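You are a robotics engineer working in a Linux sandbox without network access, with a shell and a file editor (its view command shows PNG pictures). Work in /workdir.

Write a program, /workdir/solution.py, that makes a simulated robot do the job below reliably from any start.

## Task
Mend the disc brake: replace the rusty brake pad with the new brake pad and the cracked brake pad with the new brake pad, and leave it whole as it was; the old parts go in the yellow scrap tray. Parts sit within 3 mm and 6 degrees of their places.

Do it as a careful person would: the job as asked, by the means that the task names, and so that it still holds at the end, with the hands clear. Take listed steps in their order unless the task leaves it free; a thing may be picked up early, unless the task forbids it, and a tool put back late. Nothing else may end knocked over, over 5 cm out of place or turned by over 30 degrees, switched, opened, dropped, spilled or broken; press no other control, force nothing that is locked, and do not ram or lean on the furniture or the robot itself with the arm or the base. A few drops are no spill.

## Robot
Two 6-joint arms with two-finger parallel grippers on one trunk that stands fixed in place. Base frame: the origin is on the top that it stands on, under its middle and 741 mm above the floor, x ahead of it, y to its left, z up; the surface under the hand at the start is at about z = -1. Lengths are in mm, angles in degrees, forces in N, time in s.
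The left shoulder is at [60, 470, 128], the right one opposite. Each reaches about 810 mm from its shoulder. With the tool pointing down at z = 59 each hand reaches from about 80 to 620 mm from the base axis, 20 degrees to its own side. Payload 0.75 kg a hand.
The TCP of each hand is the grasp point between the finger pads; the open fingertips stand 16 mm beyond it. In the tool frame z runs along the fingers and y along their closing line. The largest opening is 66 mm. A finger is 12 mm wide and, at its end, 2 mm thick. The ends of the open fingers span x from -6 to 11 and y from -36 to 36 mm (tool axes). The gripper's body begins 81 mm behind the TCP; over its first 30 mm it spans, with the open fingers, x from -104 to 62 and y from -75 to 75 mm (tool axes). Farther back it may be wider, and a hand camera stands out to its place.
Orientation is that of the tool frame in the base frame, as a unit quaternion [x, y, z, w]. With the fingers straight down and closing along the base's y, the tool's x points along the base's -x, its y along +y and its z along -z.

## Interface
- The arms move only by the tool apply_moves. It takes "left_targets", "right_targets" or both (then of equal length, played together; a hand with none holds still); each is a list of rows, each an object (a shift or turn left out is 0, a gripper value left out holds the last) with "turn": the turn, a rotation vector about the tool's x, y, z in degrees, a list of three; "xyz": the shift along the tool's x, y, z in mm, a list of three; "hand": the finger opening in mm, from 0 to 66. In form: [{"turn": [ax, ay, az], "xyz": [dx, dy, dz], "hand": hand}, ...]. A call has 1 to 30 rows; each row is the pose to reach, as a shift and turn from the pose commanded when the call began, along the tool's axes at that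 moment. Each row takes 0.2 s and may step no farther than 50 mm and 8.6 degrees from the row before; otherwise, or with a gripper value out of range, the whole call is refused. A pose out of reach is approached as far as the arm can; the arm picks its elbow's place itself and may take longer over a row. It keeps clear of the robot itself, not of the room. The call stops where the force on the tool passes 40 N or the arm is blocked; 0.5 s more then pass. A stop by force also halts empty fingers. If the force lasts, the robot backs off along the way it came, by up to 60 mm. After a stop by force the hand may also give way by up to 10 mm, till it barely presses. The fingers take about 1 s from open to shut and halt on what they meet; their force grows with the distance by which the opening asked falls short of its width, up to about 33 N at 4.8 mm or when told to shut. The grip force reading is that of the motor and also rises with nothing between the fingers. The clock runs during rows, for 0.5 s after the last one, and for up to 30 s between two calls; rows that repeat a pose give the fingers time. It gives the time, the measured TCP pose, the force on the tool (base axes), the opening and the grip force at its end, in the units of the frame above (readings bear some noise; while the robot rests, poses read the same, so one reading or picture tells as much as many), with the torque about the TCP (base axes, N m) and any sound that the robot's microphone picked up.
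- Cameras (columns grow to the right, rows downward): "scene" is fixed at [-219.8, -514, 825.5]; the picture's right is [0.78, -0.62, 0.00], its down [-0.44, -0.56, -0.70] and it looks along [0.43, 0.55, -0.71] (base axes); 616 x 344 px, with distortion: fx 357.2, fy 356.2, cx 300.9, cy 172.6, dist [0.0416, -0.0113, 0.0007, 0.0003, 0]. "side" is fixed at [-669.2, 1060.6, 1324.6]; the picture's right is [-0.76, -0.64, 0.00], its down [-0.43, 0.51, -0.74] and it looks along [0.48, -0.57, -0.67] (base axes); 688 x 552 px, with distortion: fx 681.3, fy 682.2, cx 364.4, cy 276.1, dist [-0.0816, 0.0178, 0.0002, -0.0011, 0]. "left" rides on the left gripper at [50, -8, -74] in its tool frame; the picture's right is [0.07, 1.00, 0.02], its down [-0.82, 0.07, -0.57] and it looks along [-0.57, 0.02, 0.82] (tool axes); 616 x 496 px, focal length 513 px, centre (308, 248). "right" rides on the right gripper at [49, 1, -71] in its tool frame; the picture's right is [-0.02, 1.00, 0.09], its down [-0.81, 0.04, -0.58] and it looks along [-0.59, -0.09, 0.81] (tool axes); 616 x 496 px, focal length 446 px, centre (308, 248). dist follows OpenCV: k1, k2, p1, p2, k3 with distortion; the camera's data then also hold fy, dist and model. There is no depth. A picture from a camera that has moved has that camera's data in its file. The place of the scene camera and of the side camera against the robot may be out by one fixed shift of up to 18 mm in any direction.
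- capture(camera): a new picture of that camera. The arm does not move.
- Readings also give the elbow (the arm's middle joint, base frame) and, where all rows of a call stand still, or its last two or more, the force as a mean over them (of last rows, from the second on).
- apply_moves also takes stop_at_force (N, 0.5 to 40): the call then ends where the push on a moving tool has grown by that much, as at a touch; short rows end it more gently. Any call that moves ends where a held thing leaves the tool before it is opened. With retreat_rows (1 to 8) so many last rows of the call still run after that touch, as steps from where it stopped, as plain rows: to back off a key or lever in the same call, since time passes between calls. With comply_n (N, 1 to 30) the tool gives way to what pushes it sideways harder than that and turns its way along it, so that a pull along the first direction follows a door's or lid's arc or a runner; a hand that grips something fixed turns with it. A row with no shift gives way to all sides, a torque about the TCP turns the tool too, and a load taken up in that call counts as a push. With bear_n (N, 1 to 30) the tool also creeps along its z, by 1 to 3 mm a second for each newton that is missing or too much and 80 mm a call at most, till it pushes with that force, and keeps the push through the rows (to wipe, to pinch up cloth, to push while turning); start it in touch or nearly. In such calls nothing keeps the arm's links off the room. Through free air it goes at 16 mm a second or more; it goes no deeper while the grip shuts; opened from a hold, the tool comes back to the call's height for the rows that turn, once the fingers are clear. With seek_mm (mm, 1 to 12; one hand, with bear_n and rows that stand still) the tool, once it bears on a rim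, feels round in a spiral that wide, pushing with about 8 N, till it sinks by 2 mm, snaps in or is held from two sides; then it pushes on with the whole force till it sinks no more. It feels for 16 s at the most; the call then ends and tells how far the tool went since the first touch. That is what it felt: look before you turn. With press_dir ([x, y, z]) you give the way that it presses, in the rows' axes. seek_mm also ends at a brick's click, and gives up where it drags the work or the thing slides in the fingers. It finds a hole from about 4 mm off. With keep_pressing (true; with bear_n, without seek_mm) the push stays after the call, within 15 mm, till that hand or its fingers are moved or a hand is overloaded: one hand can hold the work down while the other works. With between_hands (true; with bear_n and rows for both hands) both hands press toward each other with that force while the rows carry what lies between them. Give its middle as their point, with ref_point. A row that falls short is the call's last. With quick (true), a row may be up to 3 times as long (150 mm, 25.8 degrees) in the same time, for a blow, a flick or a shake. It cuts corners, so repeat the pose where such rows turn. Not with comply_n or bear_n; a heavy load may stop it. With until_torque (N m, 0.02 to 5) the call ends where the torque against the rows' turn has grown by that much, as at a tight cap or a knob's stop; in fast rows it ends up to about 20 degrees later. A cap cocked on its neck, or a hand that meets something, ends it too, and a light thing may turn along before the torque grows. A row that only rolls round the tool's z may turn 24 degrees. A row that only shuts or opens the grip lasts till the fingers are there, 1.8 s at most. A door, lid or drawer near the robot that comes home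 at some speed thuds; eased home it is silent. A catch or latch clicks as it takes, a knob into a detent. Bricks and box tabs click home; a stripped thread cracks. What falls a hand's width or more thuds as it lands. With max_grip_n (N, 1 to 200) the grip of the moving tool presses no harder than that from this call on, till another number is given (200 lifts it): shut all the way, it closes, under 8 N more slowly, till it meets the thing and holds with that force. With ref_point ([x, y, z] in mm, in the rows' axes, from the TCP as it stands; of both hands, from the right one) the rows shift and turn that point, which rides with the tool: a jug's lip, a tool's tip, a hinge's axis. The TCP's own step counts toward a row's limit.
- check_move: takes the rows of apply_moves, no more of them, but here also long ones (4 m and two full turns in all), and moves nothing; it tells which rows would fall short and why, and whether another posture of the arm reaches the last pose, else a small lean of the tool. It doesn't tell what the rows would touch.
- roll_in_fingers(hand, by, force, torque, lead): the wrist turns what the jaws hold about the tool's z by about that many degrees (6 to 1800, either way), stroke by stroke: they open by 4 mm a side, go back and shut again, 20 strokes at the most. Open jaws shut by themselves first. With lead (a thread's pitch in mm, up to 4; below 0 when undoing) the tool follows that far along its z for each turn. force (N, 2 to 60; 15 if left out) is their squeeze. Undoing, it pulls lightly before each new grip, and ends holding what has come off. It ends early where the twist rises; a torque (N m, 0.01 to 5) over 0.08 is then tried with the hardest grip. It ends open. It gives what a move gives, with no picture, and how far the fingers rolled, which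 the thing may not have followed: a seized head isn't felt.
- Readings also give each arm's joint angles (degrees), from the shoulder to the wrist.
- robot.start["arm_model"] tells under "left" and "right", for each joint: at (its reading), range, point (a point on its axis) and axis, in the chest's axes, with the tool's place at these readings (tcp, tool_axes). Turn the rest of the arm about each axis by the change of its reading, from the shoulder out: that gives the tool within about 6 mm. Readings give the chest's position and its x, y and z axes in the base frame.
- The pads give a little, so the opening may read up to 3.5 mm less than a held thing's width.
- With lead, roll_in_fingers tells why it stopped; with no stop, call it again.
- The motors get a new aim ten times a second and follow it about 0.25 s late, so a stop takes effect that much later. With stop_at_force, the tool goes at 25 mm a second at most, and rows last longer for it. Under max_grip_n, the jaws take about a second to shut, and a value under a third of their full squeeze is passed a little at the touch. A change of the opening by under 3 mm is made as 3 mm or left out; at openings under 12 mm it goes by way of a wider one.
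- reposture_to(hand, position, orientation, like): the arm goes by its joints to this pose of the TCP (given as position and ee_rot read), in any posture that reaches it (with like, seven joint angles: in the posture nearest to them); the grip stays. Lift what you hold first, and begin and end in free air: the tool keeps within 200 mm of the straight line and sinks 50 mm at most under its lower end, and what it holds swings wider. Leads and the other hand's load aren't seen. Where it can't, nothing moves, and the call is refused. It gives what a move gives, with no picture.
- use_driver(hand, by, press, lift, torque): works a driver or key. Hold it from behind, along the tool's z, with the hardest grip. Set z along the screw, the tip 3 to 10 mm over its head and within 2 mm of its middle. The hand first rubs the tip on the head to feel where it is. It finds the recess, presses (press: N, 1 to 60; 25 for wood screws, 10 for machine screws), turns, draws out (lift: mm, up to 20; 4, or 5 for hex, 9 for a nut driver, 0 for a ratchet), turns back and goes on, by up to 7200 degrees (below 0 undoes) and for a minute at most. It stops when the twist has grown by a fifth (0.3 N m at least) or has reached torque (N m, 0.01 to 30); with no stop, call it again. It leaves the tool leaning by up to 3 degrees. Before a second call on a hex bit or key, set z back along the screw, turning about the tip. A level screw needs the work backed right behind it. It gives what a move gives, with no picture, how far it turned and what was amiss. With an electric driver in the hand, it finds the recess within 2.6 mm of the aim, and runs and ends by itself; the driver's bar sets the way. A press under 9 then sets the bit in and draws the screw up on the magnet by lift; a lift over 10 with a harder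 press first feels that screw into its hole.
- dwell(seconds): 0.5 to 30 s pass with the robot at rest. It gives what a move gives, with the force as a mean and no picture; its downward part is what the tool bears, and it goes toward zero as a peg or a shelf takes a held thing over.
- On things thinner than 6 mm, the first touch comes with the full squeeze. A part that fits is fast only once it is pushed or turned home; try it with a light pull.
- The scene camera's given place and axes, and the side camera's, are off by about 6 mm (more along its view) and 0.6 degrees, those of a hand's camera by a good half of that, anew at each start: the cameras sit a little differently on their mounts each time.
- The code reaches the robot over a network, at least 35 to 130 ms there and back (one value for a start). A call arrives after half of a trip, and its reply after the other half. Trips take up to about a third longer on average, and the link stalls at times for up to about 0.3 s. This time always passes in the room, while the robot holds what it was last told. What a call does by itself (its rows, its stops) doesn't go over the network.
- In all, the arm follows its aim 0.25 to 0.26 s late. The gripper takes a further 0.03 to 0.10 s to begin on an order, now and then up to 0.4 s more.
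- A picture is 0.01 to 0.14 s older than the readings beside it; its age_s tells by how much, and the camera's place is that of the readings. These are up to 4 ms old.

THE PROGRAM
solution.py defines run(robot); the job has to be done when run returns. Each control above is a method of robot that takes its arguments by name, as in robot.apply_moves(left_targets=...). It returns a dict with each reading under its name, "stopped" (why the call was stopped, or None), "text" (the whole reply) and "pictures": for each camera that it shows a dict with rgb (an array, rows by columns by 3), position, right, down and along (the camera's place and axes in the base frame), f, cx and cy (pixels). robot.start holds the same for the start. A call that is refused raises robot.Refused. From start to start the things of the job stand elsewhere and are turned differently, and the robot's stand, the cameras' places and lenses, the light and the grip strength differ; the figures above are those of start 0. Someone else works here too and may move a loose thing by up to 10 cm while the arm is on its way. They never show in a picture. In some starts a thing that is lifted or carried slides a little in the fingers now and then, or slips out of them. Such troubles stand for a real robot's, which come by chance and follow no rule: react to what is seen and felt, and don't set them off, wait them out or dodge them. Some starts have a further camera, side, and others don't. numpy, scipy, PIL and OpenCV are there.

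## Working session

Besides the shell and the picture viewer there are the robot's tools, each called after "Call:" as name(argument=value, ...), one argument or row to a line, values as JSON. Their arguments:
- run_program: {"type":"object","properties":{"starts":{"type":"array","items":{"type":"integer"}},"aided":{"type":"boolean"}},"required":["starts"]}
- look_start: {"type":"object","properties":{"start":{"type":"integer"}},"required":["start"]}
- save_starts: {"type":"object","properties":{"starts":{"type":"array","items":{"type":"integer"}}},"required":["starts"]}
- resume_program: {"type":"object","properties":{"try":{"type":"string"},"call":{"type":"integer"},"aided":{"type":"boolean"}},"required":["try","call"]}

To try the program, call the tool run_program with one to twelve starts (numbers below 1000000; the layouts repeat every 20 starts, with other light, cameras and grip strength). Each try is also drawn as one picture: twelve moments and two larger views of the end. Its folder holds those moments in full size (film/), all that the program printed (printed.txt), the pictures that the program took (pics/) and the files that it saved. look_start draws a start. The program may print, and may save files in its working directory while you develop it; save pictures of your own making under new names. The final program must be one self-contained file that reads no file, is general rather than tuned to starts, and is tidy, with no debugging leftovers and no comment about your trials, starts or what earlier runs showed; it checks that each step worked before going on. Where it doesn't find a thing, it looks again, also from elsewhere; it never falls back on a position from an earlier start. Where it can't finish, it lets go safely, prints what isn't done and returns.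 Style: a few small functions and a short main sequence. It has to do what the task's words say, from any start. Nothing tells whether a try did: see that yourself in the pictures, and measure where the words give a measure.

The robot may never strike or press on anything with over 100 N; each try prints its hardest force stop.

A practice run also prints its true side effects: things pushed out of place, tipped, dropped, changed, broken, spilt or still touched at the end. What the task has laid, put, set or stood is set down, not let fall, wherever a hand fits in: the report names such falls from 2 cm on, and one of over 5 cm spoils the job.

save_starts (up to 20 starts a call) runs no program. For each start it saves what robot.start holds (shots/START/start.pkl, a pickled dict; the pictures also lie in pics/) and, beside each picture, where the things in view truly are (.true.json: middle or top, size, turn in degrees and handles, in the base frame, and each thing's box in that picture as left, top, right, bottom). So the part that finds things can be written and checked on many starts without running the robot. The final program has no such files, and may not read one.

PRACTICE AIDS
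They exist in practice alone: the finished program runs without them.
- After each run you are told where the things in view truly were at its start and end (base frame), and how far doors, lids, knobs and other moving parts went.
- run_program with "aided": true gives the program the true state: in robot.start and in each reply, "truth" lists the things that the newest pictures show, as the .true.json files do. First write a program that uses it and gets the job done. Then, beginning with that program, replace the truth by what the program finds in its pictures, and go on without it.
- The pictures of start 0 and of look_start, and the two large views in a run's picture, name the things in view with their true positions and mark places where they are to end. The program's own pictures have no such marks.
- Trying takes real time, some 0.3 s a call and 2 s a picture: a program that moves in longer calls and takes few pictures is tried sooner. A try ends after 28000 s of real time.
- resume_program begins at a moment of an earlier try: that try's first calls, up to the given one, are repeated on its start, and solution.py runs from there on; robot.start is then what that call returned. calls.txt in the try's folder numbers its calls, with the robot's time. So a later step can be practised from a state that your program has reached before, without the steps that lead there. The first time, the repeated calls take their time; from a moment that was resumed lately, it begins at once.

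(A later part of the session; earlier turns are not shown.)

```bash
cd /workdir && ls dev old && wc -l dev/p*.py && cat dev/p7_job.py
```

```text
dev:
ba0.py
base0.py
brief.sh
build.sh
calls.py
caps.py
cases.py
dbg.py
drops.py
ed.py
fake.py
final.sh
fits.py
ibuild.sh
inject.py
last.sh
lead.py
log.sh
mont.py
p1_geom.py
p2_shapes.py
p3_vision.py
p4_arm.py
p5_find.py
p6_hand.py
p7_job.py
raw.py
rec.sh
show.py
stats.py
t1.py
t10.py
t11.py
t12.py
t2.py
t3.py
t4.py
t5.py
t6.py
t7.py
t8.py
t9.py
tray.py
util.py
where.py
x1.py
x2.py
x3.py
zoom.py

old:
p1_geom.py
p2_shapes.py
p3_vision.py
p4_arm.py
util.py
v3
v4
v5
v6
v7
   66 dev/p1_geom.py
  128 dev/p2_shapes.py
  184 dev/p3_vision.py
  199 dev/p4_arm.py
   53 dev/p5_find.py
  157 dev/p6_hand.py
  512 dev/p7_job.py
 1299 total
# ---------------------------------------------------------------- the job

HARD = -12  # poses with less ease are not tried
FIRM = 34  # N, the hardest push or pull, of which the joints' friction takes some


class Job:
    def __init__(self, robot):
        self.robot, self.left, self.right = robot, Hand(robot, "left"), Hand(robot, "right")
        self.tray = self.clutter = None
        self.build(at(), 1.0)

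    def build(self, brake, s):
        """Sets up the whole brake at a pose and scale."""
        self.brake, self.scale, self.table, self.caliper = brake, s, brake[2, 3] - 136 * s, caliper_shape(s)
        self.cover, self.pin = Cover("pad cover", DARK, s), Pin("pad pin", BRASS, s)
        self.old = [OldPad("rusty pad", RUST, s), OldPad("cracked pad", GREY, s, 180)]
        self.new = [Pad("new rear pad", BLUE, s, 180), Pad("new front pad", BLUE, s)]
        for part in (self.cover, self.pin, *self.old):
            part.pose, part.seated = brake @ part.seat, True

    def other(self, hand):
        return self.left if hand is self.right else self.right

    def assembly(self, but=None):
        """The caliper and what sits in it, as (shape, pose)."""
        parts = (self.cover, self.pin, *self.old, *self.new)
        return [(self.caliper, self.brake)] + [(p.shape, p.pose) for p in parts if p.seated and p is not but]

    def parked(self, but=None):
        """What waits on the bench to be put back, as (shape, pose)."""
        return [(p.shape, p.pose) for p in (self.cover, self.pin) if not p.seated and p is not but]

    def lookalikes(self, part):
        """The centres of the seated pads that look like a part."""
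        return [p.centre() for p in self.new if p.seated and p is not part and p.colour == part.colour]

    def spots(self, colour, height, width):
        """Where the fixed cameras show a colour."""
        views = [View(self.robot.capture(camera=name)["pictures"][name]) for name in ("scene", "side") if name in self.robot.start["pictures"]]
        return [points.mean(0) for view in views for points in blobs(view, colour, height, width)]

    def find_brake(self):
        for spot in [*self.spots(RED, 105, 100)[:2], *[np.array([260, y, 105]) for y in (-30, -130, 70)]]:
            view = self.right.look(spot, 290, 50)
            for points in blobs(view, RED, 115, 100)[:2]:
                guesses = [at(*points.mean(0)[:2], 132) @ rot(z=yaw) for yaw in range(-42, 43, 12)]
                fit = max((Fit([view], self.assembly(), guess, (12, 12, 12, 3, 3, 4)).search(4, 1) for guess in guesses), key=lambda f: f.score)
                if fit.share > 0.55 and fit.count > 400:
                    return fit.pose
        raise Trouble("the brake was not found")

    def survey(self):
        """Looks at the brake from several sides, and solves for its pose and size and for each arm's errors."""
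        self.left.retire()
        rough, hands, sights = self.find_brake(), (self.right, self.left), []
        rough = at(*middle(rough)) @ rot(z=bearing(rough[:, 0]))
        for k, hand in enumerate(hands):
            guess = rough
            for distance, dip, swing, roll in ((270, 40, 0, 0), (200, 35, 25, 0), (210, 60, 0, 75), (210, 60, 0, -75), (200, 25, -25, 0)):
                view = hand.look(middle(rough), distance, dip, hand.heading(middle(rough)) + swing, roll)
                fit = Fit([view], self.assembly(), guess, (9, 9, 9, 3, 3, 3), hand.pose).search(14, 5)
                if fit.share > 0.55 and fit.count > 400:
                    sights.append((k, hand.q, inv(fit.pose) @ view.pose))
                    guess = fit.pose
            hand.retire()
        if np.bincount([k for k, *_ in sights], minlength=2).min() < 3:
            raise Trouble("the brake was not seen well enough")
        spread = np.r_[np.tile((1.2, 1.2, 1.2, 3, 3, 3, 0.7, 0.7, 0.7, 0.3, 0.3, 0.3), 2), 30, 30, 30, 10, 0.04]

        def misses(x):
            v = x * spread
            for hand, errors in zip(hands, v[:24].reshape(2, 12)):
                hand.offsets, hand.trim = errors[:6], unsix(errors[6:])
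            brake = rough @ pose(v[24:27], (0, 0, v[27]))
            steps = [six(inv(brake @ at(*middle(C) * v[28]) @ C) @ hands[k].tool(q) @ hands[k].camera) for k, q, C in sights]
            return np.r_[(np.array(steps) / (0.7, 0.7, 0.7, 0.15, 0.15, 0.15)).ravel(), x]

        x = least_squares(misses, np.zeros(29), loss="soft_l1", f_scale=2).x
        misses(x)  # leaves the arms with these errors
        r = misses(x) #D
        v = x * spread
        print('survey', v, 'rms', np.sqrt((r[:-29].reshape(-1, 6) ** 2).mean(1))) #D
        self.build(rough @ pose(v[24:27], (0, 0, v[27])), 1 + v[28])
        print('brake', six(self.brake), 's %.4f' % self.scale, 'table', self.table) #D

    def anchor(self, hand, view, screens=()):
        """Corrects a hand's pose, and its view's, by the brake in that view."""
        fit = Fit([view], self.assembly(), at(), (1.5, 1.5, 1.5, 0.4, 0.4, 0.4), hand.pose, screens).refine(widths=(7, 5, 3, 2, 1.2, 0.8))
        if fit.share > 0.45 and fit.count > 150:
            hand.trim = hand.trim @ inv(hand.pose) @ inv(fit.pose) @ hand.pose
        tell('anchor', fit) #D
        return hand.mounted(view)

    def free_spot(self, part):
        """A place for a part on the bench, near the right arm, with nothing round it.

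        The cover goes outward, which keeps the pin, that may roll, away from the bench's edge.
        """
        centre = np.r_[self.right.shoulder[:2] + (350, 70), self.table]
        if not self.right.load:
            view = self.right.look(centre, 420, 75, height=self.table + 280)
            edges = norm(np.gradient(cv2.GaussianBlur(view.smooth, (0, 0), 1.5), axis=(0, 1)), axis=(0, 3)) > 2.5
            edges[[0, -1]] = edges[:, [0, -1]] = True
            self.clutter = view.cast(np.argwhere(edges)[::7, ::-1], self.table)
        clutter = np.vstack([self.clutter, *[apply(T, shape.corners) for shape, T in self.parked(part)]])
        grid = centre + np.array([(x, y, 0) for x in range(-120, 46, 15) for y in range(-120, 151, 15)])
        wish = centre - (0, 110 * (part is self.cover), 0)
        return max(grid, key=lambda point: min(norm(clutter - point, axis=1).min(), 120) - 0.1 * norm(point - wish))

    def find_tray(self):
        """The pose of the tray's floor; if the hand's load hides it from everywhere, as it was last seen."""
        hand, likely = self.left, self.spots(YELLOW, 25, 165)[:2] if self.tray is None else [middle(self.tray)]
        for spot in [*likely, *[np.array([x, 250, 25]) for x in (250, 130, 350)]]:
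            for _ in range(3):
                away = rot(z=hand.heading(spot))[:3, 0]
                shifts = (-60, 10, 80) if hand.load else (0,)  # shut fingers leave only a strip of the view
                views = [hand.look(spot + shift * away, 420, 72, height=self.table + 300) for shift in shifts]
                found = [points for view in views for points in blobs(view, YELLOW, self.table + 32, 130)]
                if not found:
                    break
                rim = np.vstack([points for points in found if norm(points.mean(0) - max(found, key=len).mean(0)) < 160])
                centre, size, yaw = cv2.minAreaRect(rim[:, :2].astype(np.float32))
                print('tray', np.array(centre), np.array(size), round(yaw)) #D
                if norm(spot[:2] - centre) < 25 and min(size) > 110:
                    self.tray = at(*centre, self.table + 4) @ rot(z=(yaw + 45) % 90 - 45)
                    return self.tray
                spot = np.r_[centre, spot[2]]
        if self.tray is None or not hand.load:
            raise Trouble("the scrap tray was not found")
        return self.tray

    def recognise(self, view, part, points, floor, reach, tilt=0):
        """Likely fits, as (merit, fit), of a loose part that lies on a floor, within reach of some points, with about that tilt."""
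        weights = 0.3 + 0.7 * np.float32(cv2.dilate(coloured(view, part.colour), np.ones((15, 15), np.uint8))[::3, ::3] > 0)
        changes = np.random.default_rng(0).normal(size=(tilt // 2 + 1, 6)) * (0, 0, 0.5, 1, 1, 1) * (tilt > 0)
        spread, fits = (reach / 2.5, reach / 2.5, 4 + tilt / 2, max(tilt, 6), max(tilt, 6), 6), []
        for rest in part.rests:
            height = apply(part.lying(UP * (floor + 1), rest), part.patch)[2]
            for place in view.cast(view.project(np.reshape(points, (-1, 3))), height):
                screens, matches = [(TRUNK, at()), (self.caliper, self.brake @ at(z=-5)), *self.assembly()[1:]], []
                screens += [(POCKET, at(*place[:2], self.table))] if height > floor + 38.5 else []
                for yaw in range(0, 360, 15):
                    fit = Fit([view], [(part.shape, at())], at(*place) @ rot(z=yaw) @ rest @ inv(at(*part.patch)), spread, screens=screens)
                    matches += [(*match, fit) for change in changes for match in fit.slide(change, 3, weights)]
                fits += [fit.refine(change, (7, 5, 3, 2, 1.2, 0.8)) for _, change, fit in sorted(matches, key=lambda m: -m[0])[:4 + tilt // 3]]
        taken = self.lookalikes(part)
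        merits = [merit(fit, part, 1) * (1 if part.pose is None else 1 - gap(fit.pose, part.pose)[1] / 2000) for fit in fits]
        for worth, fit in sorted(zip(merits, fits), key=lambda pair: -pair[0]):
            if worth and all(norm(part.centre(fit.pose) - centre) > 14 for centre in taken):
                taken.append(part.centre(fit.pose))
                tell('recognise', fit, part.name, reach, tilt, 'merit', round(worth), part.centre(fit.pose), fit.pose[2, :3]) #D
                yield worth, fit

    def confirm(self, hand, part, fit):
        """Looks at a likely fit from another side; if it holds, the part has that pose."""
        centre, corners = part.centre(fit.pose), apply(fit.pose, part.shape.corners)
        spot, first = hand.nearest(centre), unit(middle(fit.views[0].pose) - centre)

        def worth(where):
            T = hand.viewpoint(*where)
            eye = middle(T @ hand.camera)
            hidden = sum(shape.hides(apply(inv(X), eye), apply(inv(X), corners)).mean() for shape, X in fit.screens)
            return min(norm(unit(eye - centre) - first), 0.35) - hidden + 0.05 * min(self.ease(hand, part, at(z=-30) @ T, OPEN), -5)

        view = hand.look(*max(((spot, 330, dip, hand.heading(spot) + swing) for dip in (60, 80) for swing in (0, 45, -45)), key=worth))
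        guesses = [fit.pose @ flip for flip in part.flips] + [other.pose for _, other in self.recognise(view, part, centre, self.table + 3, 40)][:2]
        both = max((Fit([view, *fit.views], fit.parts, X, [4] * 6, screens=fit.screens).search(4, 2) for X in guesses), key=lambda f: f.score)
        fit = Fit([view], fit.parts, both.pose, (1.5, 1.5, 0.5, 1, 1, 1), screens=fit.screens).refine()
        sure = merit(fit, part, 1); tell('confirm', fit, round(sure), part.centre(both.pose), both.pose[2, :3]) #D
        sunk, ray = self.table - apply(fit.pose, part.shape.corners)[:, 2].min(), middle(view.pose) - centre
        rests = -35 < sunk < 16 or norm(part.centre(fit.pose) - middle(self.brake)) < 90
        print('  both', round(both.share, 2)) #D
        if merit(fit, part, 1) < part.least or both.share < part.faint or not rests:
            return False
        print('  sunk', round(sunk, 1)) #D
        part.pose, part.screens = at(*ray / ray[2] * sunk * (sunk > -3)) @ fit.pose, fit.screens
        return True

    def find(self, hand, part):
        """Looks for a loose part where it was last, and then round about."""
        last = (self.right.shoulder + middle(self.brake)) / 2 + (70, -30, 0) if part.pose is None else part.centre()
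        top, swing = apply(self.brake, (0, 0, 25)), (0, 20, -20)[part.searches % 3]
        part.searches += 1
        for k, step in enumerate([(0, 0), (0, 0), (-100, 200), (-100, -200), (120, 200), (120, -200), (-220, 0), (220, 0)]):
            spot = hand.nearest(np.r_[last[:2] + step, self.table + 20])
            beside = bool(norm((spot - top)[:2]) < 150)
            heading = hand.heading(spot) + (swing + (0 if k or beside else 35)) * np.sign(hand.shoulder[1])
            view = hand.look(spot, 410 if k or beside else 300, 80 if k == 1 else 68, heading, height=self.table + 230)
            patches = [points.mean(0) for points in blobs(view, part.colour, spot[2], part.size, [(TRUNK, at()), *self.assembly()])]
            likely = sorted((p for p in patches if norm(p - spot) < 300), key=lambda p: norm(p - spot))[:3] + [spot] * (k < 2)
            grid = spot + np.mgrid[-110:111:110, -110:111:110, :1].reshape(3, -1).T
            found = []
            for where in ((likely, self.table, 40), (grid, self.table, 75), (likely, self.table + 10, 50, 22), ([top] * beside, top[2] - 10, 60, 22)):
                found = sorted([*found, *self.recognise(view, part, *where)], key=lambda pair: -pair[0])
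                if found and found[0][0] > 100 and self.confirm(hand, part, found.pop(0)[1]):
                    return
            if any(self.confirm(hand, part, fit) for worth, fit in found[:3] if worth > 0.75 * part.least):
                return
        raise Astray(f"the {part.name} was not found")

    def side_views(self, part, hand):
        """Two views of a part's way into the brake, from the other hand's camera."""
        eye, yaw, mouth = self.other(hand), bearing(self.brake[:, 0]), apply(self.brake, part.mouth)
        views = (eye.look(mouth, 240, dip, yaw + heading * np.sign(eye.shoulder[1])) for heading, dip in part.angles)
        screens = hand.screens() if hand.load else [(part.shape, self.out(part, d)) for d in (0, 20)]
        return [self.anchor(eye, view, screens) for view in views]

    def sight(self, hand, part):
        """Measures how a part sits in the hand; returns by how much that differs from what was thought."""
        views = self.side_views(part, hand)
        guess, screens = hand.pose @ hand.held, [hand.screens()[0], *self.assembly()]
        fits = []
        for spread, tries in (((3, 2, 3, 1.5, 4, 1.5), 12), ((6, 3, 6, 3, 20, 3), 40)):
            fits.append(Fit(views, [(part.shape, at())], guess, spread, hand.pose @ inv(PINCH), screens).search(tries, 6))
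            if merit(fits[0], part, 1):
                break
< truncated lines 289-304 >
...mal(size=(1500, 3)) * (40, 35, 20):
            X = top @ rot(*turn) @ part.seat @ at(*-part.centre(at()))
            match = np.min([view.matches(X, *view.outline(body, X)[:2], cell, r)[c[:, 1], c[:, 0]] for view, c in zip(views, cells)], axis=0)
            found.append((match.max(), at(*shifts[match.argmax()]) @ X))
        for _, X in sorted(found, key=lambda pair: -pair[0])[:60]:
            fit = Fit(views, body, X, (4, 4, 4, 8, 8, 8), screens=screens).refine(widths=(7, 5, 5, 3, 3, 2, 1.2, 0.8))
            singles = (Fit([view], body, fit.pose, [0.3] * 6, screens=screens).refine(widths=(1.2, 0.8)) for view in views)
            apart = all(norm(part.centre(fit.pose) - centre) > 14 for centre in self.lookalikes(part))
            if apart and merit(fit, part, 1) and all(merit(single, part) for single in singles):
                yield fit

    def inspect(self, part):
        """Looks whether a part is in its seat or on the brake; returns whether it is home."""
        part.seated = False
        self.right.retire()
        views, spread = self.side_views(part, self.right), np.r_[1.5 + 3 * abs(part.way), 2, 2, 2]
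        fits = [Fit(views, [(part.shape, at())], self.out(part, d), spread, screens=self.assembly()).search(2, 1) for d in np.arange(0, part.depth, 12)]
        tell('inspect0', max(fits, key=lambda f: merit(f, part)), part.name) #D
        fits = [fit for fit in fits if merit(fit, part, 0.5)] or list(self.askew(part, views))
        if fits:
            part.seated, part.pose = True, max(fits, key=lambda fit: merit(fit, part)).pose
            tell('inspect', max(fits, key=lambda f: merit(f, part)), part.name, six(inv(self.brake) @ part.pose @ inv(part.seat))) #D
        seat = self.out(part, 0)
        return part.seated and norm(part.centre() - part.centre(seat)) < 2 and gap(part.pose, seat)[1] < 5

    def out(self, part, distance):
        """The pose of a part that far out of its seat."""
        return self.brake @ at(*part.way * distance) @ part.seat

    def ease(self, hand, part, T, opening):
        """How well a hand can come down to a pose: its joints' room up to 5 degrees, less for what it would touch."""
        body, fingers = apply(T, GRIPPER.points), apply(T, finger_shapes(opening)[1].points)
        low = max(self.table + 4 - body[:, 2].min(), self.table - 6 - fingers[:, 2].min(), 0)
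        room = HARD - 1 if low > 9 else min(hand.room(T, at(z=60) @ T), 5) - 2 * low
        if room < HARD:
            return room
        points = np.r_[body, fingers[::3], apply(hand.elbow(hand.joints(T)), SLEEVE.points), [middle(T @ inv(PINCH))] * 6]
        swept = np.vstack([points + UP * z for z in (0, 40, 80)])
        obstacles = [(TRUNK, at()), *self.assembly(part), *self.parked(part)]
        return room - 3 * sum(np.count_nonzero(shape.holds(apply(inv(X), swept))) for shape, X in obstacles)

    def eases(self, hand, part, poses, grips):
        """The ease of each grip (columns) of a part at each of some poses (rows)."""
        return np.array([[self.ease(hand, part, T @ grip, opening) for grip, _, opening in grips] for T in poses])

    def takes(self, hand, part, grips):
        """The poses that a part is as good as in, and how well each grip (columns) takes it from above at each (rows)."""
        poses = [part.pose] if part.seated else part.pose @ np.array(part.twins)
        slopes = np.array([[abs((T @ grip)[2, 1]) for grip, _, _ in grips] for T in poses])
        return poses, self.eases(hand, part, poses, grips) - 40 * np.maximum(slopes - 0.55, 0)

    def next_goals(self, hand, part, goals):
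        """The goals of a loose part or, if no one grip gets it there, poses on the bench that bring it nearer."""
        doubts = part.doubts(part.grips)
        here = self.takes(hand, part, part.grips)[1].max(0) - doubts + doubts.min()
        there = self.eases(hand, part, goals, part.grips).max(0)
        if np.minimum(here, there).max() > min(here.max() - 5, -2) or hand is self.left:
            return goals
        poses = part.lyings(self.free_spot(part))
        eases = self.eases(hand, part, poses, part.grips)
        for _ in range(3):
            good = np.minimum(eases, there).max(1) > min(there.max() - 3, 0)
            there = eases[good].max(0, initial=HARD)
            if np.minimum(here, there).max() > here.max() - 5:
                return poses[good]
        return goals

    def look_closer(self, hand, part):
        """Measures a loose part again, from right above it."""
        fit = Fit([hand.view()], [(part.shape, at())], part.pose, (3, 3, 0.3, 1, 1, 2), screens=part.screens).search(12, 8)
        print('  close', merit(fit, part), fit.fill, part.centre(fit.pose)) #D
        if fit.share < part.faint - 0.1:
            raise Trouble(f"the {part.name} has moved")
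        part.pose = fit.pose

    def grasp(self, hand, part, grips, goals):
        """Takes hold of a part with the grip that best suits where it is and one of its goals."""
        poses, rates = self.takes(hand, part, grips)
        rates = np.minimum(rates, self.eases(hand, part, goals, grips).max(0))
        if rates.max() < HARD:
            raise Astray(f"the {part.name} is out of reach")
        doubts = part.doubts(grips) + [min(0.8 * k, 4 + 0.1 * k) for k in range(len(grips))]
        twin, choice = np.unravel_index(np.argmax(rates - np.add.outer(0.8 * np.arange(len(poses)), doubts)), rates.shape)
        part.pose, (grip, width, opening) = poses[twin], grips[choice]
        hand.travel(at(z=35) @ part.pose @ grip, self.table + 220, 2, opening)
        if not part.seated:
            self.look_closer(hand, part)
        goal = part.pose @ grip
        part.misses.append((grip, width))
        hand.go(at(z=30) @ goal, 1.5)
        if hand.shove(-UP, 21, 3, 7, at(z=30) @ goal) < 19:
            raise Trouble(f"something is in the way to the {part.name}")
        hand.go(at(z=7) @ goal, 0.9, 12, loose=UP)
        to_bench = apply(goal, (0, 0, 16))[2] < self.table + 5
        hand.shove(-UP, 15 if to_bench else 7, 2, 4, at(z=7) @ goal)
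        hand.fingers(0)
        print('grasp', part.name, twin, choice, round(rates.max()), 'off', six(inv(goal) @ hand.pose), 'opening', hand.opening, round(width, 1)) #D
        if not -3.3 < hand.opening - width < 1.8:
            raise Trouble(f"the {part.name} was missed")
        part.misses.clear()
        hand.load, hand.grip, hand.width, hand.setbacks = part, grip, width, 0
        hand.held = at(*middle(inv(hand.pose) @ goal) * (1, 0, 1)) @ inv(grip)

    def draw(self, hand, part, grips, distance, goals):
        """Draws a part that far out of its seat."""
        way = self.brake[:3, :3] @ part.way
        rest = distance - middle(part.pose - self.out(part, 0)) @ way
        self.grasp(hand, part, grips, goals)
        if hand.shove(way, rest + distance / 5, FIRM) < rest:
            raise Trouble(f"the {part.name} does not come out")

    def unseat(self, hand, part, goals):
        self.anchor(hand, hand.look(apply(self.brake, (0, 0, 20)), 190, 45, height=self.table + 230))
        if part.tugs and gap(part.pose, self.out(part, 0))[0] < 11:
            self.draw(hand, part, part.first_grips, 13, [part.pose])
            hand.let_go(10)
        self.draw(hand, part, part.seat_grips, part.depth, goals)
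        part.seated = False

    def fetch(self, hand, part, goals):
        """Takes a part up, out of its seat or from where it lies, in a grip that suits one of its goals."""
        self.other(hand).retire()
        for _ in range(5):
            if hand.load:
                return
            aims = goals
            if part.seated:
                self.unseat(hand, part, goals)
            else:
                self.find(hand, part)
                aims = self.next_goals(hand, part, goals)
                self.grasp(hand, part, part.grips, aims)
            hand.go(at(z=30) @ hand.pose, 8, 10)
            if aims is not goals:
                self.put(hand, aims)
        raise Trouble(f"the {part.name} does not lie right")

    def put(self, hand, goals, wider=20):
        """Sets the part in hand down, by touch, at the easiest of some poses."""
        goal = max((goal @ inv(hand.held) for goal in goals), key=lambda T: self.ease(hand, hand.load, T, OPEN) - 0.01 * abs(hand.joints(T)[3::2]).sum())
        distances = norm(np.linspace(hand.pose, goal, 20)[:, :2, 3] - self.brake[:2, 3], axis=1)
        hand.travel(at(z=70) @ goal, self.table + (280 if distances.min() < min(110, distances[0] - 25) else 200))
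        hand.go(at(z=12) @ goal, 2)
        hand.shove(-UP, 22, 2)
        hand.let_go(wider)

    def park(self, hand, part):
        """Takes a part off the brake and sets it on the bench."""
        goals = part.lyings(self.free_spot(part), 1)
        self.fetch(hand, part, goals)
        self.put(hand, goals)

    def scrap(self, hand, part):
        """Takes an old pad out and lays it in its half of the tray."""
        def goals(tray):
            side = 1 if part is self.old[0] else -1
            return [part.lying(apply(tray, (34 * side, -14 * k, 0)), rot(z=bearing(tray[:, 0]) + 90 * k) @ rot(y=slant) @ rot(z=face))
                    for k in (1, -1) for slant in (90, 45) for face in (0, 180)]

        self.fetch(hand, part, goals(self.find_tray() if self.tray is None else self.tray))
        self.put(hand, goals(self.find_tray()), 45 if hand.width < 16 else 8)
        tray = self.find_tray()
        self.find(hand, part)
        if abs(apply(inv(tray), part.centre())).max() > 65:
            raise Trouble(f"the {part.name} is not in the tray")

    def insert(self, hand, part):
        """Lines the part in hand up with its seat and slides it in as far as it goes lightly."""
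        way = self.brake[:3, :3] @ part.way
        nose = part.centre(at()) - part.way * np.ptp(part.shape.corners @ part.way) / 2
        before = self.out(part, part.depth + 25) @ inv(hand.held)
        hand.travel(at(z=45) @ before)
        hand.go(before, 3)
        self.sight(hand, part)
        for attempt in range(8):
            hand.go(self.out(part, part.depth + 6) @ inv(hand.held), 1, 10, point=apply(hand.held, nose), loose=way)
            if self.sight(hand, part) > 3 + attempt:
                continue
            hand.go(self.out(part, part.depth + 4) @ inv(hand.held), 0.5, 10, point=apply(hand.held, nose), loose=way)
            line = self.out(part, part.depth) @ inv(hand.held)
            aside = [k * axis for axis in self.brake[:3, :3].T[part.way == 0] for k in (3, -3)]
            entered = any(hand.shove(-way, 10, 3, 4, at(*shift) @ line) > 6 for shift in [(0, 0, 0), *aside])
            if entered and hand.shove(-way, part.depth + 4, 8, 5, line) > part.depth - part.tight:
                self.sight(hand, part)
                off = middle(inv(self.out(part, 0)) @ hand.pose @ hand.held @ at(*nose)) - nose
                if norm(np.cross(off, part.way)) < 5:
                    part.seated = True
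                    return hand.let_go()
            hand.shove(way, 5, 20, 5, line)
        raise Trouble(f"the {part.name} does not go in")

    def press(self, hand, part):
        """Pushes a part home with the fingertips."""
        way = self.brake[:3, :3] @ part.way
        rest = middle(part.pose - self.out(part, 0)) @ way + 8
        start, opening = max(((self.out(part, rest) @ touch, width) for touch, width in part.presses), key=lambda p: min(hand.room(p[0]), 8))
        self.other(hand).retire()
        hand.travel(at(z=30) @ start, self.table + 220, hand=opening)
        hand.go(start, 1, 10, loose=way)
        hand.shove(-way, rest + 5, FIRM, start=start)
        hand.go(at(*way * 15) @ hand.pose, 8, 8)
        hand.retire()

    def install(self, hand, part):
        """Puts a part into its seat."""
        self.fetch(hand, part, [self.out(part, 0)])
        self.insert(hand, part)
        hand.retire()
        if (hand.snapped or not part.presses) and self.inspect(part):
            return
        for pusher in (self.right, self.left, self.right):
            if part.seated and part.presses and gap(part.pose, self.out(part, 0))[1] < 15:
                self.press(pusher, part)
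                if self.inspect(part):
                    return
        raise Trouble(f"the {part.name} is not home")

    def persist(self, step, hand, part):
        """Does a step, and begins it again from where things are if it goes wrong.

        What lies beyond one hand, the other one puts into its seat.
        """
        worker = hand
        for attempt in range(12):
            try:
                if attempt and self.take_stock(part) and step == self.install:
                    return
                if worker is not hand:
                    self.install(worker, part)
                    worker = hand
                    if step == self.install:
                        return
                return step(hand, part)
            except Trouble as trouble:
                print(f"Setback: {trouble}.")
                print('  at call', self.robot.n) #D
                worker = self.other(worker) if isinstance(trouble, Astray) else worker
        raise Trouble(f"gave up on the {part.name}")

    def take_stock(self, part):
        """Frees the hands and tells whether a part is home; a hand that carries it first gets a second try."""
        for hand in (self.left, self.right):
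            hand.setbacks += 1
            if hand.load and not part.seated and hand.setbacks < 2:
                return False
        self.free_hands()
        return part.pose is not None and norm((part.centre() - middle(self.brake))[:2]) < 150 and self.inspect(part)

    def free_hands(self):
        """Sets down what is carried, lets go and takes both hands away."""
        for hand in sorted((self.left, self.right), key=lambda hand: hand.load is not None):
            if hand.load and not hand.load.seated:
                spot = self.free_spot(hand.load) if hand is self.right else middle(self.find_tray())
                self.put(hand, hand.load.lyings(spot))
            hand.let_go()
            hand.retire()


def steps(job):
    """The job in its order, as (step, hand, part)."""
    return ([(job.park, job.right, part) for part in (job.cover, job.pin)]
            + [(job.scrap, job.left, part) for part in job.old]
            + [(job.install, job.right, part) for part in (*job.new, job.pin, job.cover)])


def run(robot):
    job, done = Job(robot), 0
    try:
        job.survey()
        for step in steps(job):
            job.persist(*step)
            done += 1
        job.left.retire()
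        print("The brake is mended, and the old pads are in the scrap tray.")
    except Trouble as trouble:
        undone = ", ".join(f"{step.__name__} the {part.name}" for step, _, part in steps(job)[done:])
        print(f"Stopped: {trouble}. Not done: {undone}.")
        for _ in range(3):
            with contextlib.suppress(Trouble):
                return job.free_hands()
```

```bash
cd /workdir && cat dev/p6_hand.py dev/p5_find.py
```

```text
# ---------------------------------------------------------------- hands and parts

PINCH = at(-3.6, 0, -12)  # from the middle of the fingertips to the tool's frame
POCKET = Shape([box(70, 70, (-20, 27))], step=100)  # a rack may hide so much of a standing pad
GRIPPER = Shape([box(25, 75, (-111, -81)), box((-104, 62), 20, (-111, -81)), box((40, 68), 25, (-81, -66)),
                 box(35, 35, (-220, -111))], step=10)
SLEEVE = Shape([box(30, 30, (100, FOREARM + 30))], step=25)
TRUNK = Shape([apply(at(-8) @ rot(y=-90), rod((-20, 55, 120), (56, 56, 45), sides=10)),
               apply(rot(y=-108), rod((60, 600), 36, sides=10)),
               *[apply(at(60, y) @ rot(y=-90), rod((-20, 180), 80, sides=8)) for y in (-470, 470)]], step=100)


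class Hand(Arm):
    """An arm with its camera, whose place on the gripper is measured from the fingers' outline."""

    def __init__(self, robot, side):
        super().__init__(robot, side)
        view = View(robot.start["pictures"][side])
        fit = Fit([view], [(finger_shapes(self.opening)[0], at())], self.pose, (2, 2, 4, 0.25, 0.25, 0.25), view.pose).search()
        self.bracket, self.camera = inv(self.pose) @ view.pose, inv(fit.pose) @ view.pose
        self.load = self.held = None  # the part in hand, and its pose in the tool's frame
        self.grip, self.width, self.setbacks = None, 0, 0  # how that part was taken, and how often that has failed since

    def view(self):
        time.sleep(0.3)
        view = View(self.robot.capture(camera=self.side)["pictures"][self.side])
        self.q = self.inverse(view.pose @ inv(self.bracket))
        return self.mounted(view)

    def mounted(self, view):
        view.pose, view.screens = self.pose @ self.camera, self.screens()
        return view

    def screens(self):
        """The fingers and what they hold, as (shape, pose)."""
        return [(finger_shapes(self.opening)[1], self.pose)] + ([(self.load.shape, self.pose @ self.held)] if self.load else [])

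    def heading(self, point):
        """The easy way to face a point: outward from the shoulder, but across if the point is near it."""
        way = (point - self.shoulder)[:2]
        return bearing(way) - np.sign(self.shoulder[1]) * np.interp(norm(way), (220, 360), (65, 0))

    def viewpoint(self, point, distance, dip, heading=None, roll=0.0):
        """The pose for viewing a point from a heading and dip, or from as near to that dip as the arm can."""
        heading = self.heading(point) if heading is None else heading
        lens = rot(z=roll) @ at(z=-distance) @ rot(y=25) @ at(*-middle(self.camera))
        poses = [aim(*point, heading, 90 - dip + change) @ lens for change in sorted(range(-20, 50, 4), key=abs)]
        return max(poses, key=lambda T: min(self.room(T), 2))

    def look(self, *where, height=0.0):
        self.travel(self.viewpoint(*where), height, 12, None if self.load else OPEN)
        return self.view()

    def retire(self):
        """Goes up and to its own side, out of the other hand's way."""
        side = np.sign(self.shoulder[1])
        self.travel(aim(*self.shoulder + (160, -190 * side, 200), -50 * side, 10), within=25)

    def send(self, path, hand=None):
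        went = super().send(path, hand)
        if self.load and self.opening < self.width - 3.5:
            raise Trouble(f"the {self.unload().name} left the fingers")
        return went

    def unload(self):
        part, self.load = self.load, None
        if part:
            part.pose = self.pose @ self.held
        return part

    def let_go(self, wider=20):
        """Opens the fingers and draws them back."""
        self.unload()
        self.fingers(min(self.opening + wider, OPEN))
        self.go(at(z=15) @ self.pose @ at(z=-35), 8, 12)


class Part:
    """A part of the brake at a scale. Its frame is the brake's while it sits in a seat that is not turned.

    Each kind tells: way and depth, how it comes out of its seat; tight, over how much of that depth it resists;
    crisp and faint, the least share of its edges that show where it is sought and where it is expected;
    least, the merit that a find needs; tinted, how many of its solids have its colour; patch and size, where these are;
    rests, how it can lie; flips, poses that look much alike;
    pinches, where the fingertips take it, as (point, turn, width, opening); draws, the same in its seat; tugs, the same
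    to loosen it first; pushes, where they press it home; rolls, turns about the pin's axis that leave it the same;
    mouth and angles, where its way in is watched, and from which headings and dips.
    """

    way, least, tinted, draws, tugs, pushes, rolls, flips = UP, 40, 1, [], [], [], [0], [at()]
    mouth, angles = (0, 0, 25), [(-100, 18), (-48, 18)]

    def __init__(self, name, colour, scale, turn=0):
        self.name, self.colour, self.seat = name, colour, rot(z=turn)
        self.shape, self.depth = self.model(scale), self.depth * scale
        self.grips, self.seat_grips, self.first_grips = (
            [(at(*np.multiply(point, scale)) @ way @ PINCH, width * scale, opening) for point, way, width, opening in pinches]
            for pinches in (self.pinches, self.draws or self.pinches, self.tugs))
        self.twins = [at(z=9.5 * scale) @ rot(x=roll) @ at(z=-9.5 * scale) for roll in self.rolls]
        self.presses = [(at(*np.multiply(point, scale)) @ way @ PINCH, opening) for point, way, opening in self.pushes]
        self.pose, self.seated, self.screens, self.misses, self.searches = None, False, [], [], 0

    def centre(self, T=None):
        return apply(self.pose if T is None else T, (self.shape.corners.min(0) + self.shape.corners.max(0)) / 2)

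    def doubts(self, grips):
        """How much the misses so far speak against each of some grips."""
        return np.array([sum(1 + 3 * (grip is g) + 2 * (width == w) for g, w in self.misses) for grip, width, _ in grips])

    def lying(self, point, turn):
        """Its pose when it rests on a point, turned so."""
        return at(*(point - np.r_[self.centre(turn)[:2], apply(turn, self.shape.corners)[:, 2].min()])) @ turn

    def lyings(self, point, count=None):
        """Its poses on a point, in so many of its rests and with any heading."""
        return np.array([self.lying(point, rot(z=yaw) @ rest) for rest in self.rests[:count] for yaw in range(0, 360, 30)])


def lean(heading, tilt):
    return aim(0, 0, 0, heading, tilt)


class Cover(Part):
    model, depth, tight, patch, size, crisp, faint = staticmethod(cover_shape), 55, 7, (0, 0, 17), 62, 0.75, 0.53
    rests = [at(), rot(x=90), rot(x=180), rot(y=-90)]
    pinches = [((0, 0, 26), lean(heading, tilt), 47.2, OPEN) for tilt in (25, 45, -45) for heading in (90, -90)]
    pinches += [((0, 0, 14), lean(heading, tilt), 47.2, OPEN) for tilt in (135, -135, 90, -90, 180, 0) for heading in (90, -90)]
    pinches += [((15, 27 * k, 16.5), lean(180 + 45 * k, 90) @ rot(z=roll), 33, 52) for k in (-1, 1, 0) for roll in (90, -90)]
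    pushes = [((0, 0, 37), rot(y=-tilt) @ lean(heading, 0), 46) for tilt in (0, 20) for heading in (0, 180)]


class Pin(Part):
    model, depth, tight, patch, size, crisp, faint = staticmethod(pin_shape), 73.5, 50, (-52, 0, 9.5), 17, 0.52, 0.44
    way, rests, rolls = np.array([-1.0, 0, 0]), [rot(y=3) @ rot(x=-30)], [0, 15, -15, 30, -30, 45, -45]
    mouth, angles = (-65, 0, 35), [(-100, 52), (-100, 14)]
    pinches = [((-52, 1.5, 6.9), rot(x=30) @ lean(heading, tilt), 16.2, 36) for tilt in (0, 30, -30) for heading in (0, 180)]
    pinches += [((x, 1, 7.8), rot(x=30) @ lean(heading, tilt), 7.2, 20) for x in (-28, 28) for tilt in (0, 30, -30) for heading in (0, 180)]
    draws = [((-35, 1.2, 7.4), rot(x=30) @ lean(0, 0), 7.2, 24)]
    tugs = [((-52, 0, 16), lean(90, 0), 17, 22), pinches[0]]
    pushes = [((-64.5, 2 * k, 6), rot(x=25 * k) @ lean(0, 17), 4) for k in (1, -1)]


class Pad(Part):
    model, depth, tight, patch, size, crisp, faint = staticmethod(pad_shape), 40.5, 4, (-17.5, 0, 0), 45, 0.57, 0.55
    tinted = 2
    rests, flips = [at(), rot(y=90), rot(y=-90)], [at(), at(-35) @ rot(z=180)]
    pinches = [((-17.5, 0, 41), lean(heading, tilt), 4.5, 26) for tilt in (25, 35, 45) for heading in (90, -90)]
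    pinches += [((-17.5, 0, 40), lean(heading, tilt), 21.4, 40) for tilt in (55, -55) for heading in (0, 180)]
    pinches += [((-12.7, 0, -18), lean(heading, tilt), 54, OPEN) for tilt in (90, -90, 65, -65, 115, -115) for heading in (0, 180)]
    pinches += [((-17.5, 0, 14), lean(heading, tilt) @ at(z=1), 21.4, 40) for tilt in (90, -90) for heading in (0, 180)]
    pinches += [((-12.7, 0, -22), lean(heading, tilt), 14.1, 34) for tilt in (90, -90, 150, -150) for heading in (90, -90)]


class OldPad(Pad):
    rests, least = Pad.rests[1:], 70


# ---------------------------------------------------------------- colours

# least and most hue (degrees), saturation, and brightness against the bench
RED, BLUE = ((-55, 30), (0.45, 1), (0.3, 9)), ((195, 260), (0.35, 1), (0.3, 9))
YELLOW, BRASS = ((31, 70), (0.5, 1), (0.4, 9)), ((24, 65), (0.35, 1), (0.3, 9))
RUST = (5, 31), (0.38, 1), (0.1, 9)
GREY, DARK = ((-60, 300), (0, 0.3), (0, 1.35)), ((-60, 300), (0, 0.3), (0, 0.83))


@functools.lru_cache(4)
def coloured(view, colour):
    """The mask of a colour in a view, whose greyish parts give the white balance; screens are left out."""
    rgb = cv2.GaussianBlur(view.rgb.astype(np.float32), (0, 0), 1.0) + 1
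    clear = view.clear(view.screens)
    grey = rgb[clear & (rgb.min(2) > 0.7 * rgb.max(2))]
    hsv = cv2.cvtColor(rgb / (np.median(grey, axis=0) if len(grey) else 120), cv2.COLOR_RGB2HSV)
    hsv[..., 0] = (hsv[..., 0] + 60) % 360 - 60
    return cv2.inRange(hsv, *np.array(colour, np.float32).T.copy()) * clear


def overlap(view, part, X, screens):
    """How well the coloured solids of a part at X cover the patch of that colour round it (0 to 1)."""
    corners = view.project(apply(X, part.shape.corners))
    (left, top), (right, bottom) = np.clip([corners.min(0) - 8, corners.max(0) + 8], 0, view.size).astype(int)
    pixels = np.mgrid[left:right:2, top:bottom:2].reshape(2, -1).T
    eye, points = middle(view.pose), view.rays(pixels, 1500)
    shares = part.shape.entries(apply(inv(X), eye), apply(inv(X), points))
    expected = (shares.min(0) < 1) & (shares.argmin(0) < part.tinted)
    expected &= ~view.hidden(eye + (points - eye) * shares.min(0, initial=1)[:, None], [*screens, *view.screens])
    seen = coloured(view, part.colour)[pixels[:, 1], pixels[:, 0]] > 0
    astray = 0 if part.colour in (GREY, DARK) else (seen & ~expected & ~view.hidden(points, screens)).sum()
    return (expected & seen).sum() / (expected.sum() + 0.6 * astray + 10)


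def merit(fit, part, doubt=0.0):
    """How surely a fit shows a part, by its edges and its colour; 0 if either is too weak for the doubt (0 to 1) that it is there."""
    fill = max(overlap(view, part, fit.pose, fit.screens) for view in fit.views)
    fit.fill = fill #D
    sure = fill > 0.15 + 0.3 * doubt and fit.share > part.faint + (part.crisp - part.faint) * doubt and fit.count > 190
    return sure * max(fit.score, 0) * fit.share * fill


def blobs(view, colour, height, width, screens=()):
    """The outlines of patches of a colour that are roughly so wide at a height, likeliest first."""
    found = []
    for contour in cv2.findContours(coloured(view, colour) * view.clear(screens), cv2.RETR_EXTERNAL, cv2.CHAIN_APPROX_NONE)[0]:
        points = view.cast(contour, height)
        size = np.sqrt(cv2.contourArea(points[:, :2].astype(np.float32))) / width
        if 0.3 < size < 2.5 and (abs(points.mean(0)[:2] - (300, 0)) < (330, 620)).all():
            found.append((abs(np.log(size)), points))
    return [points for _, points in sorted(found, key=lambda f: f[0])]
```

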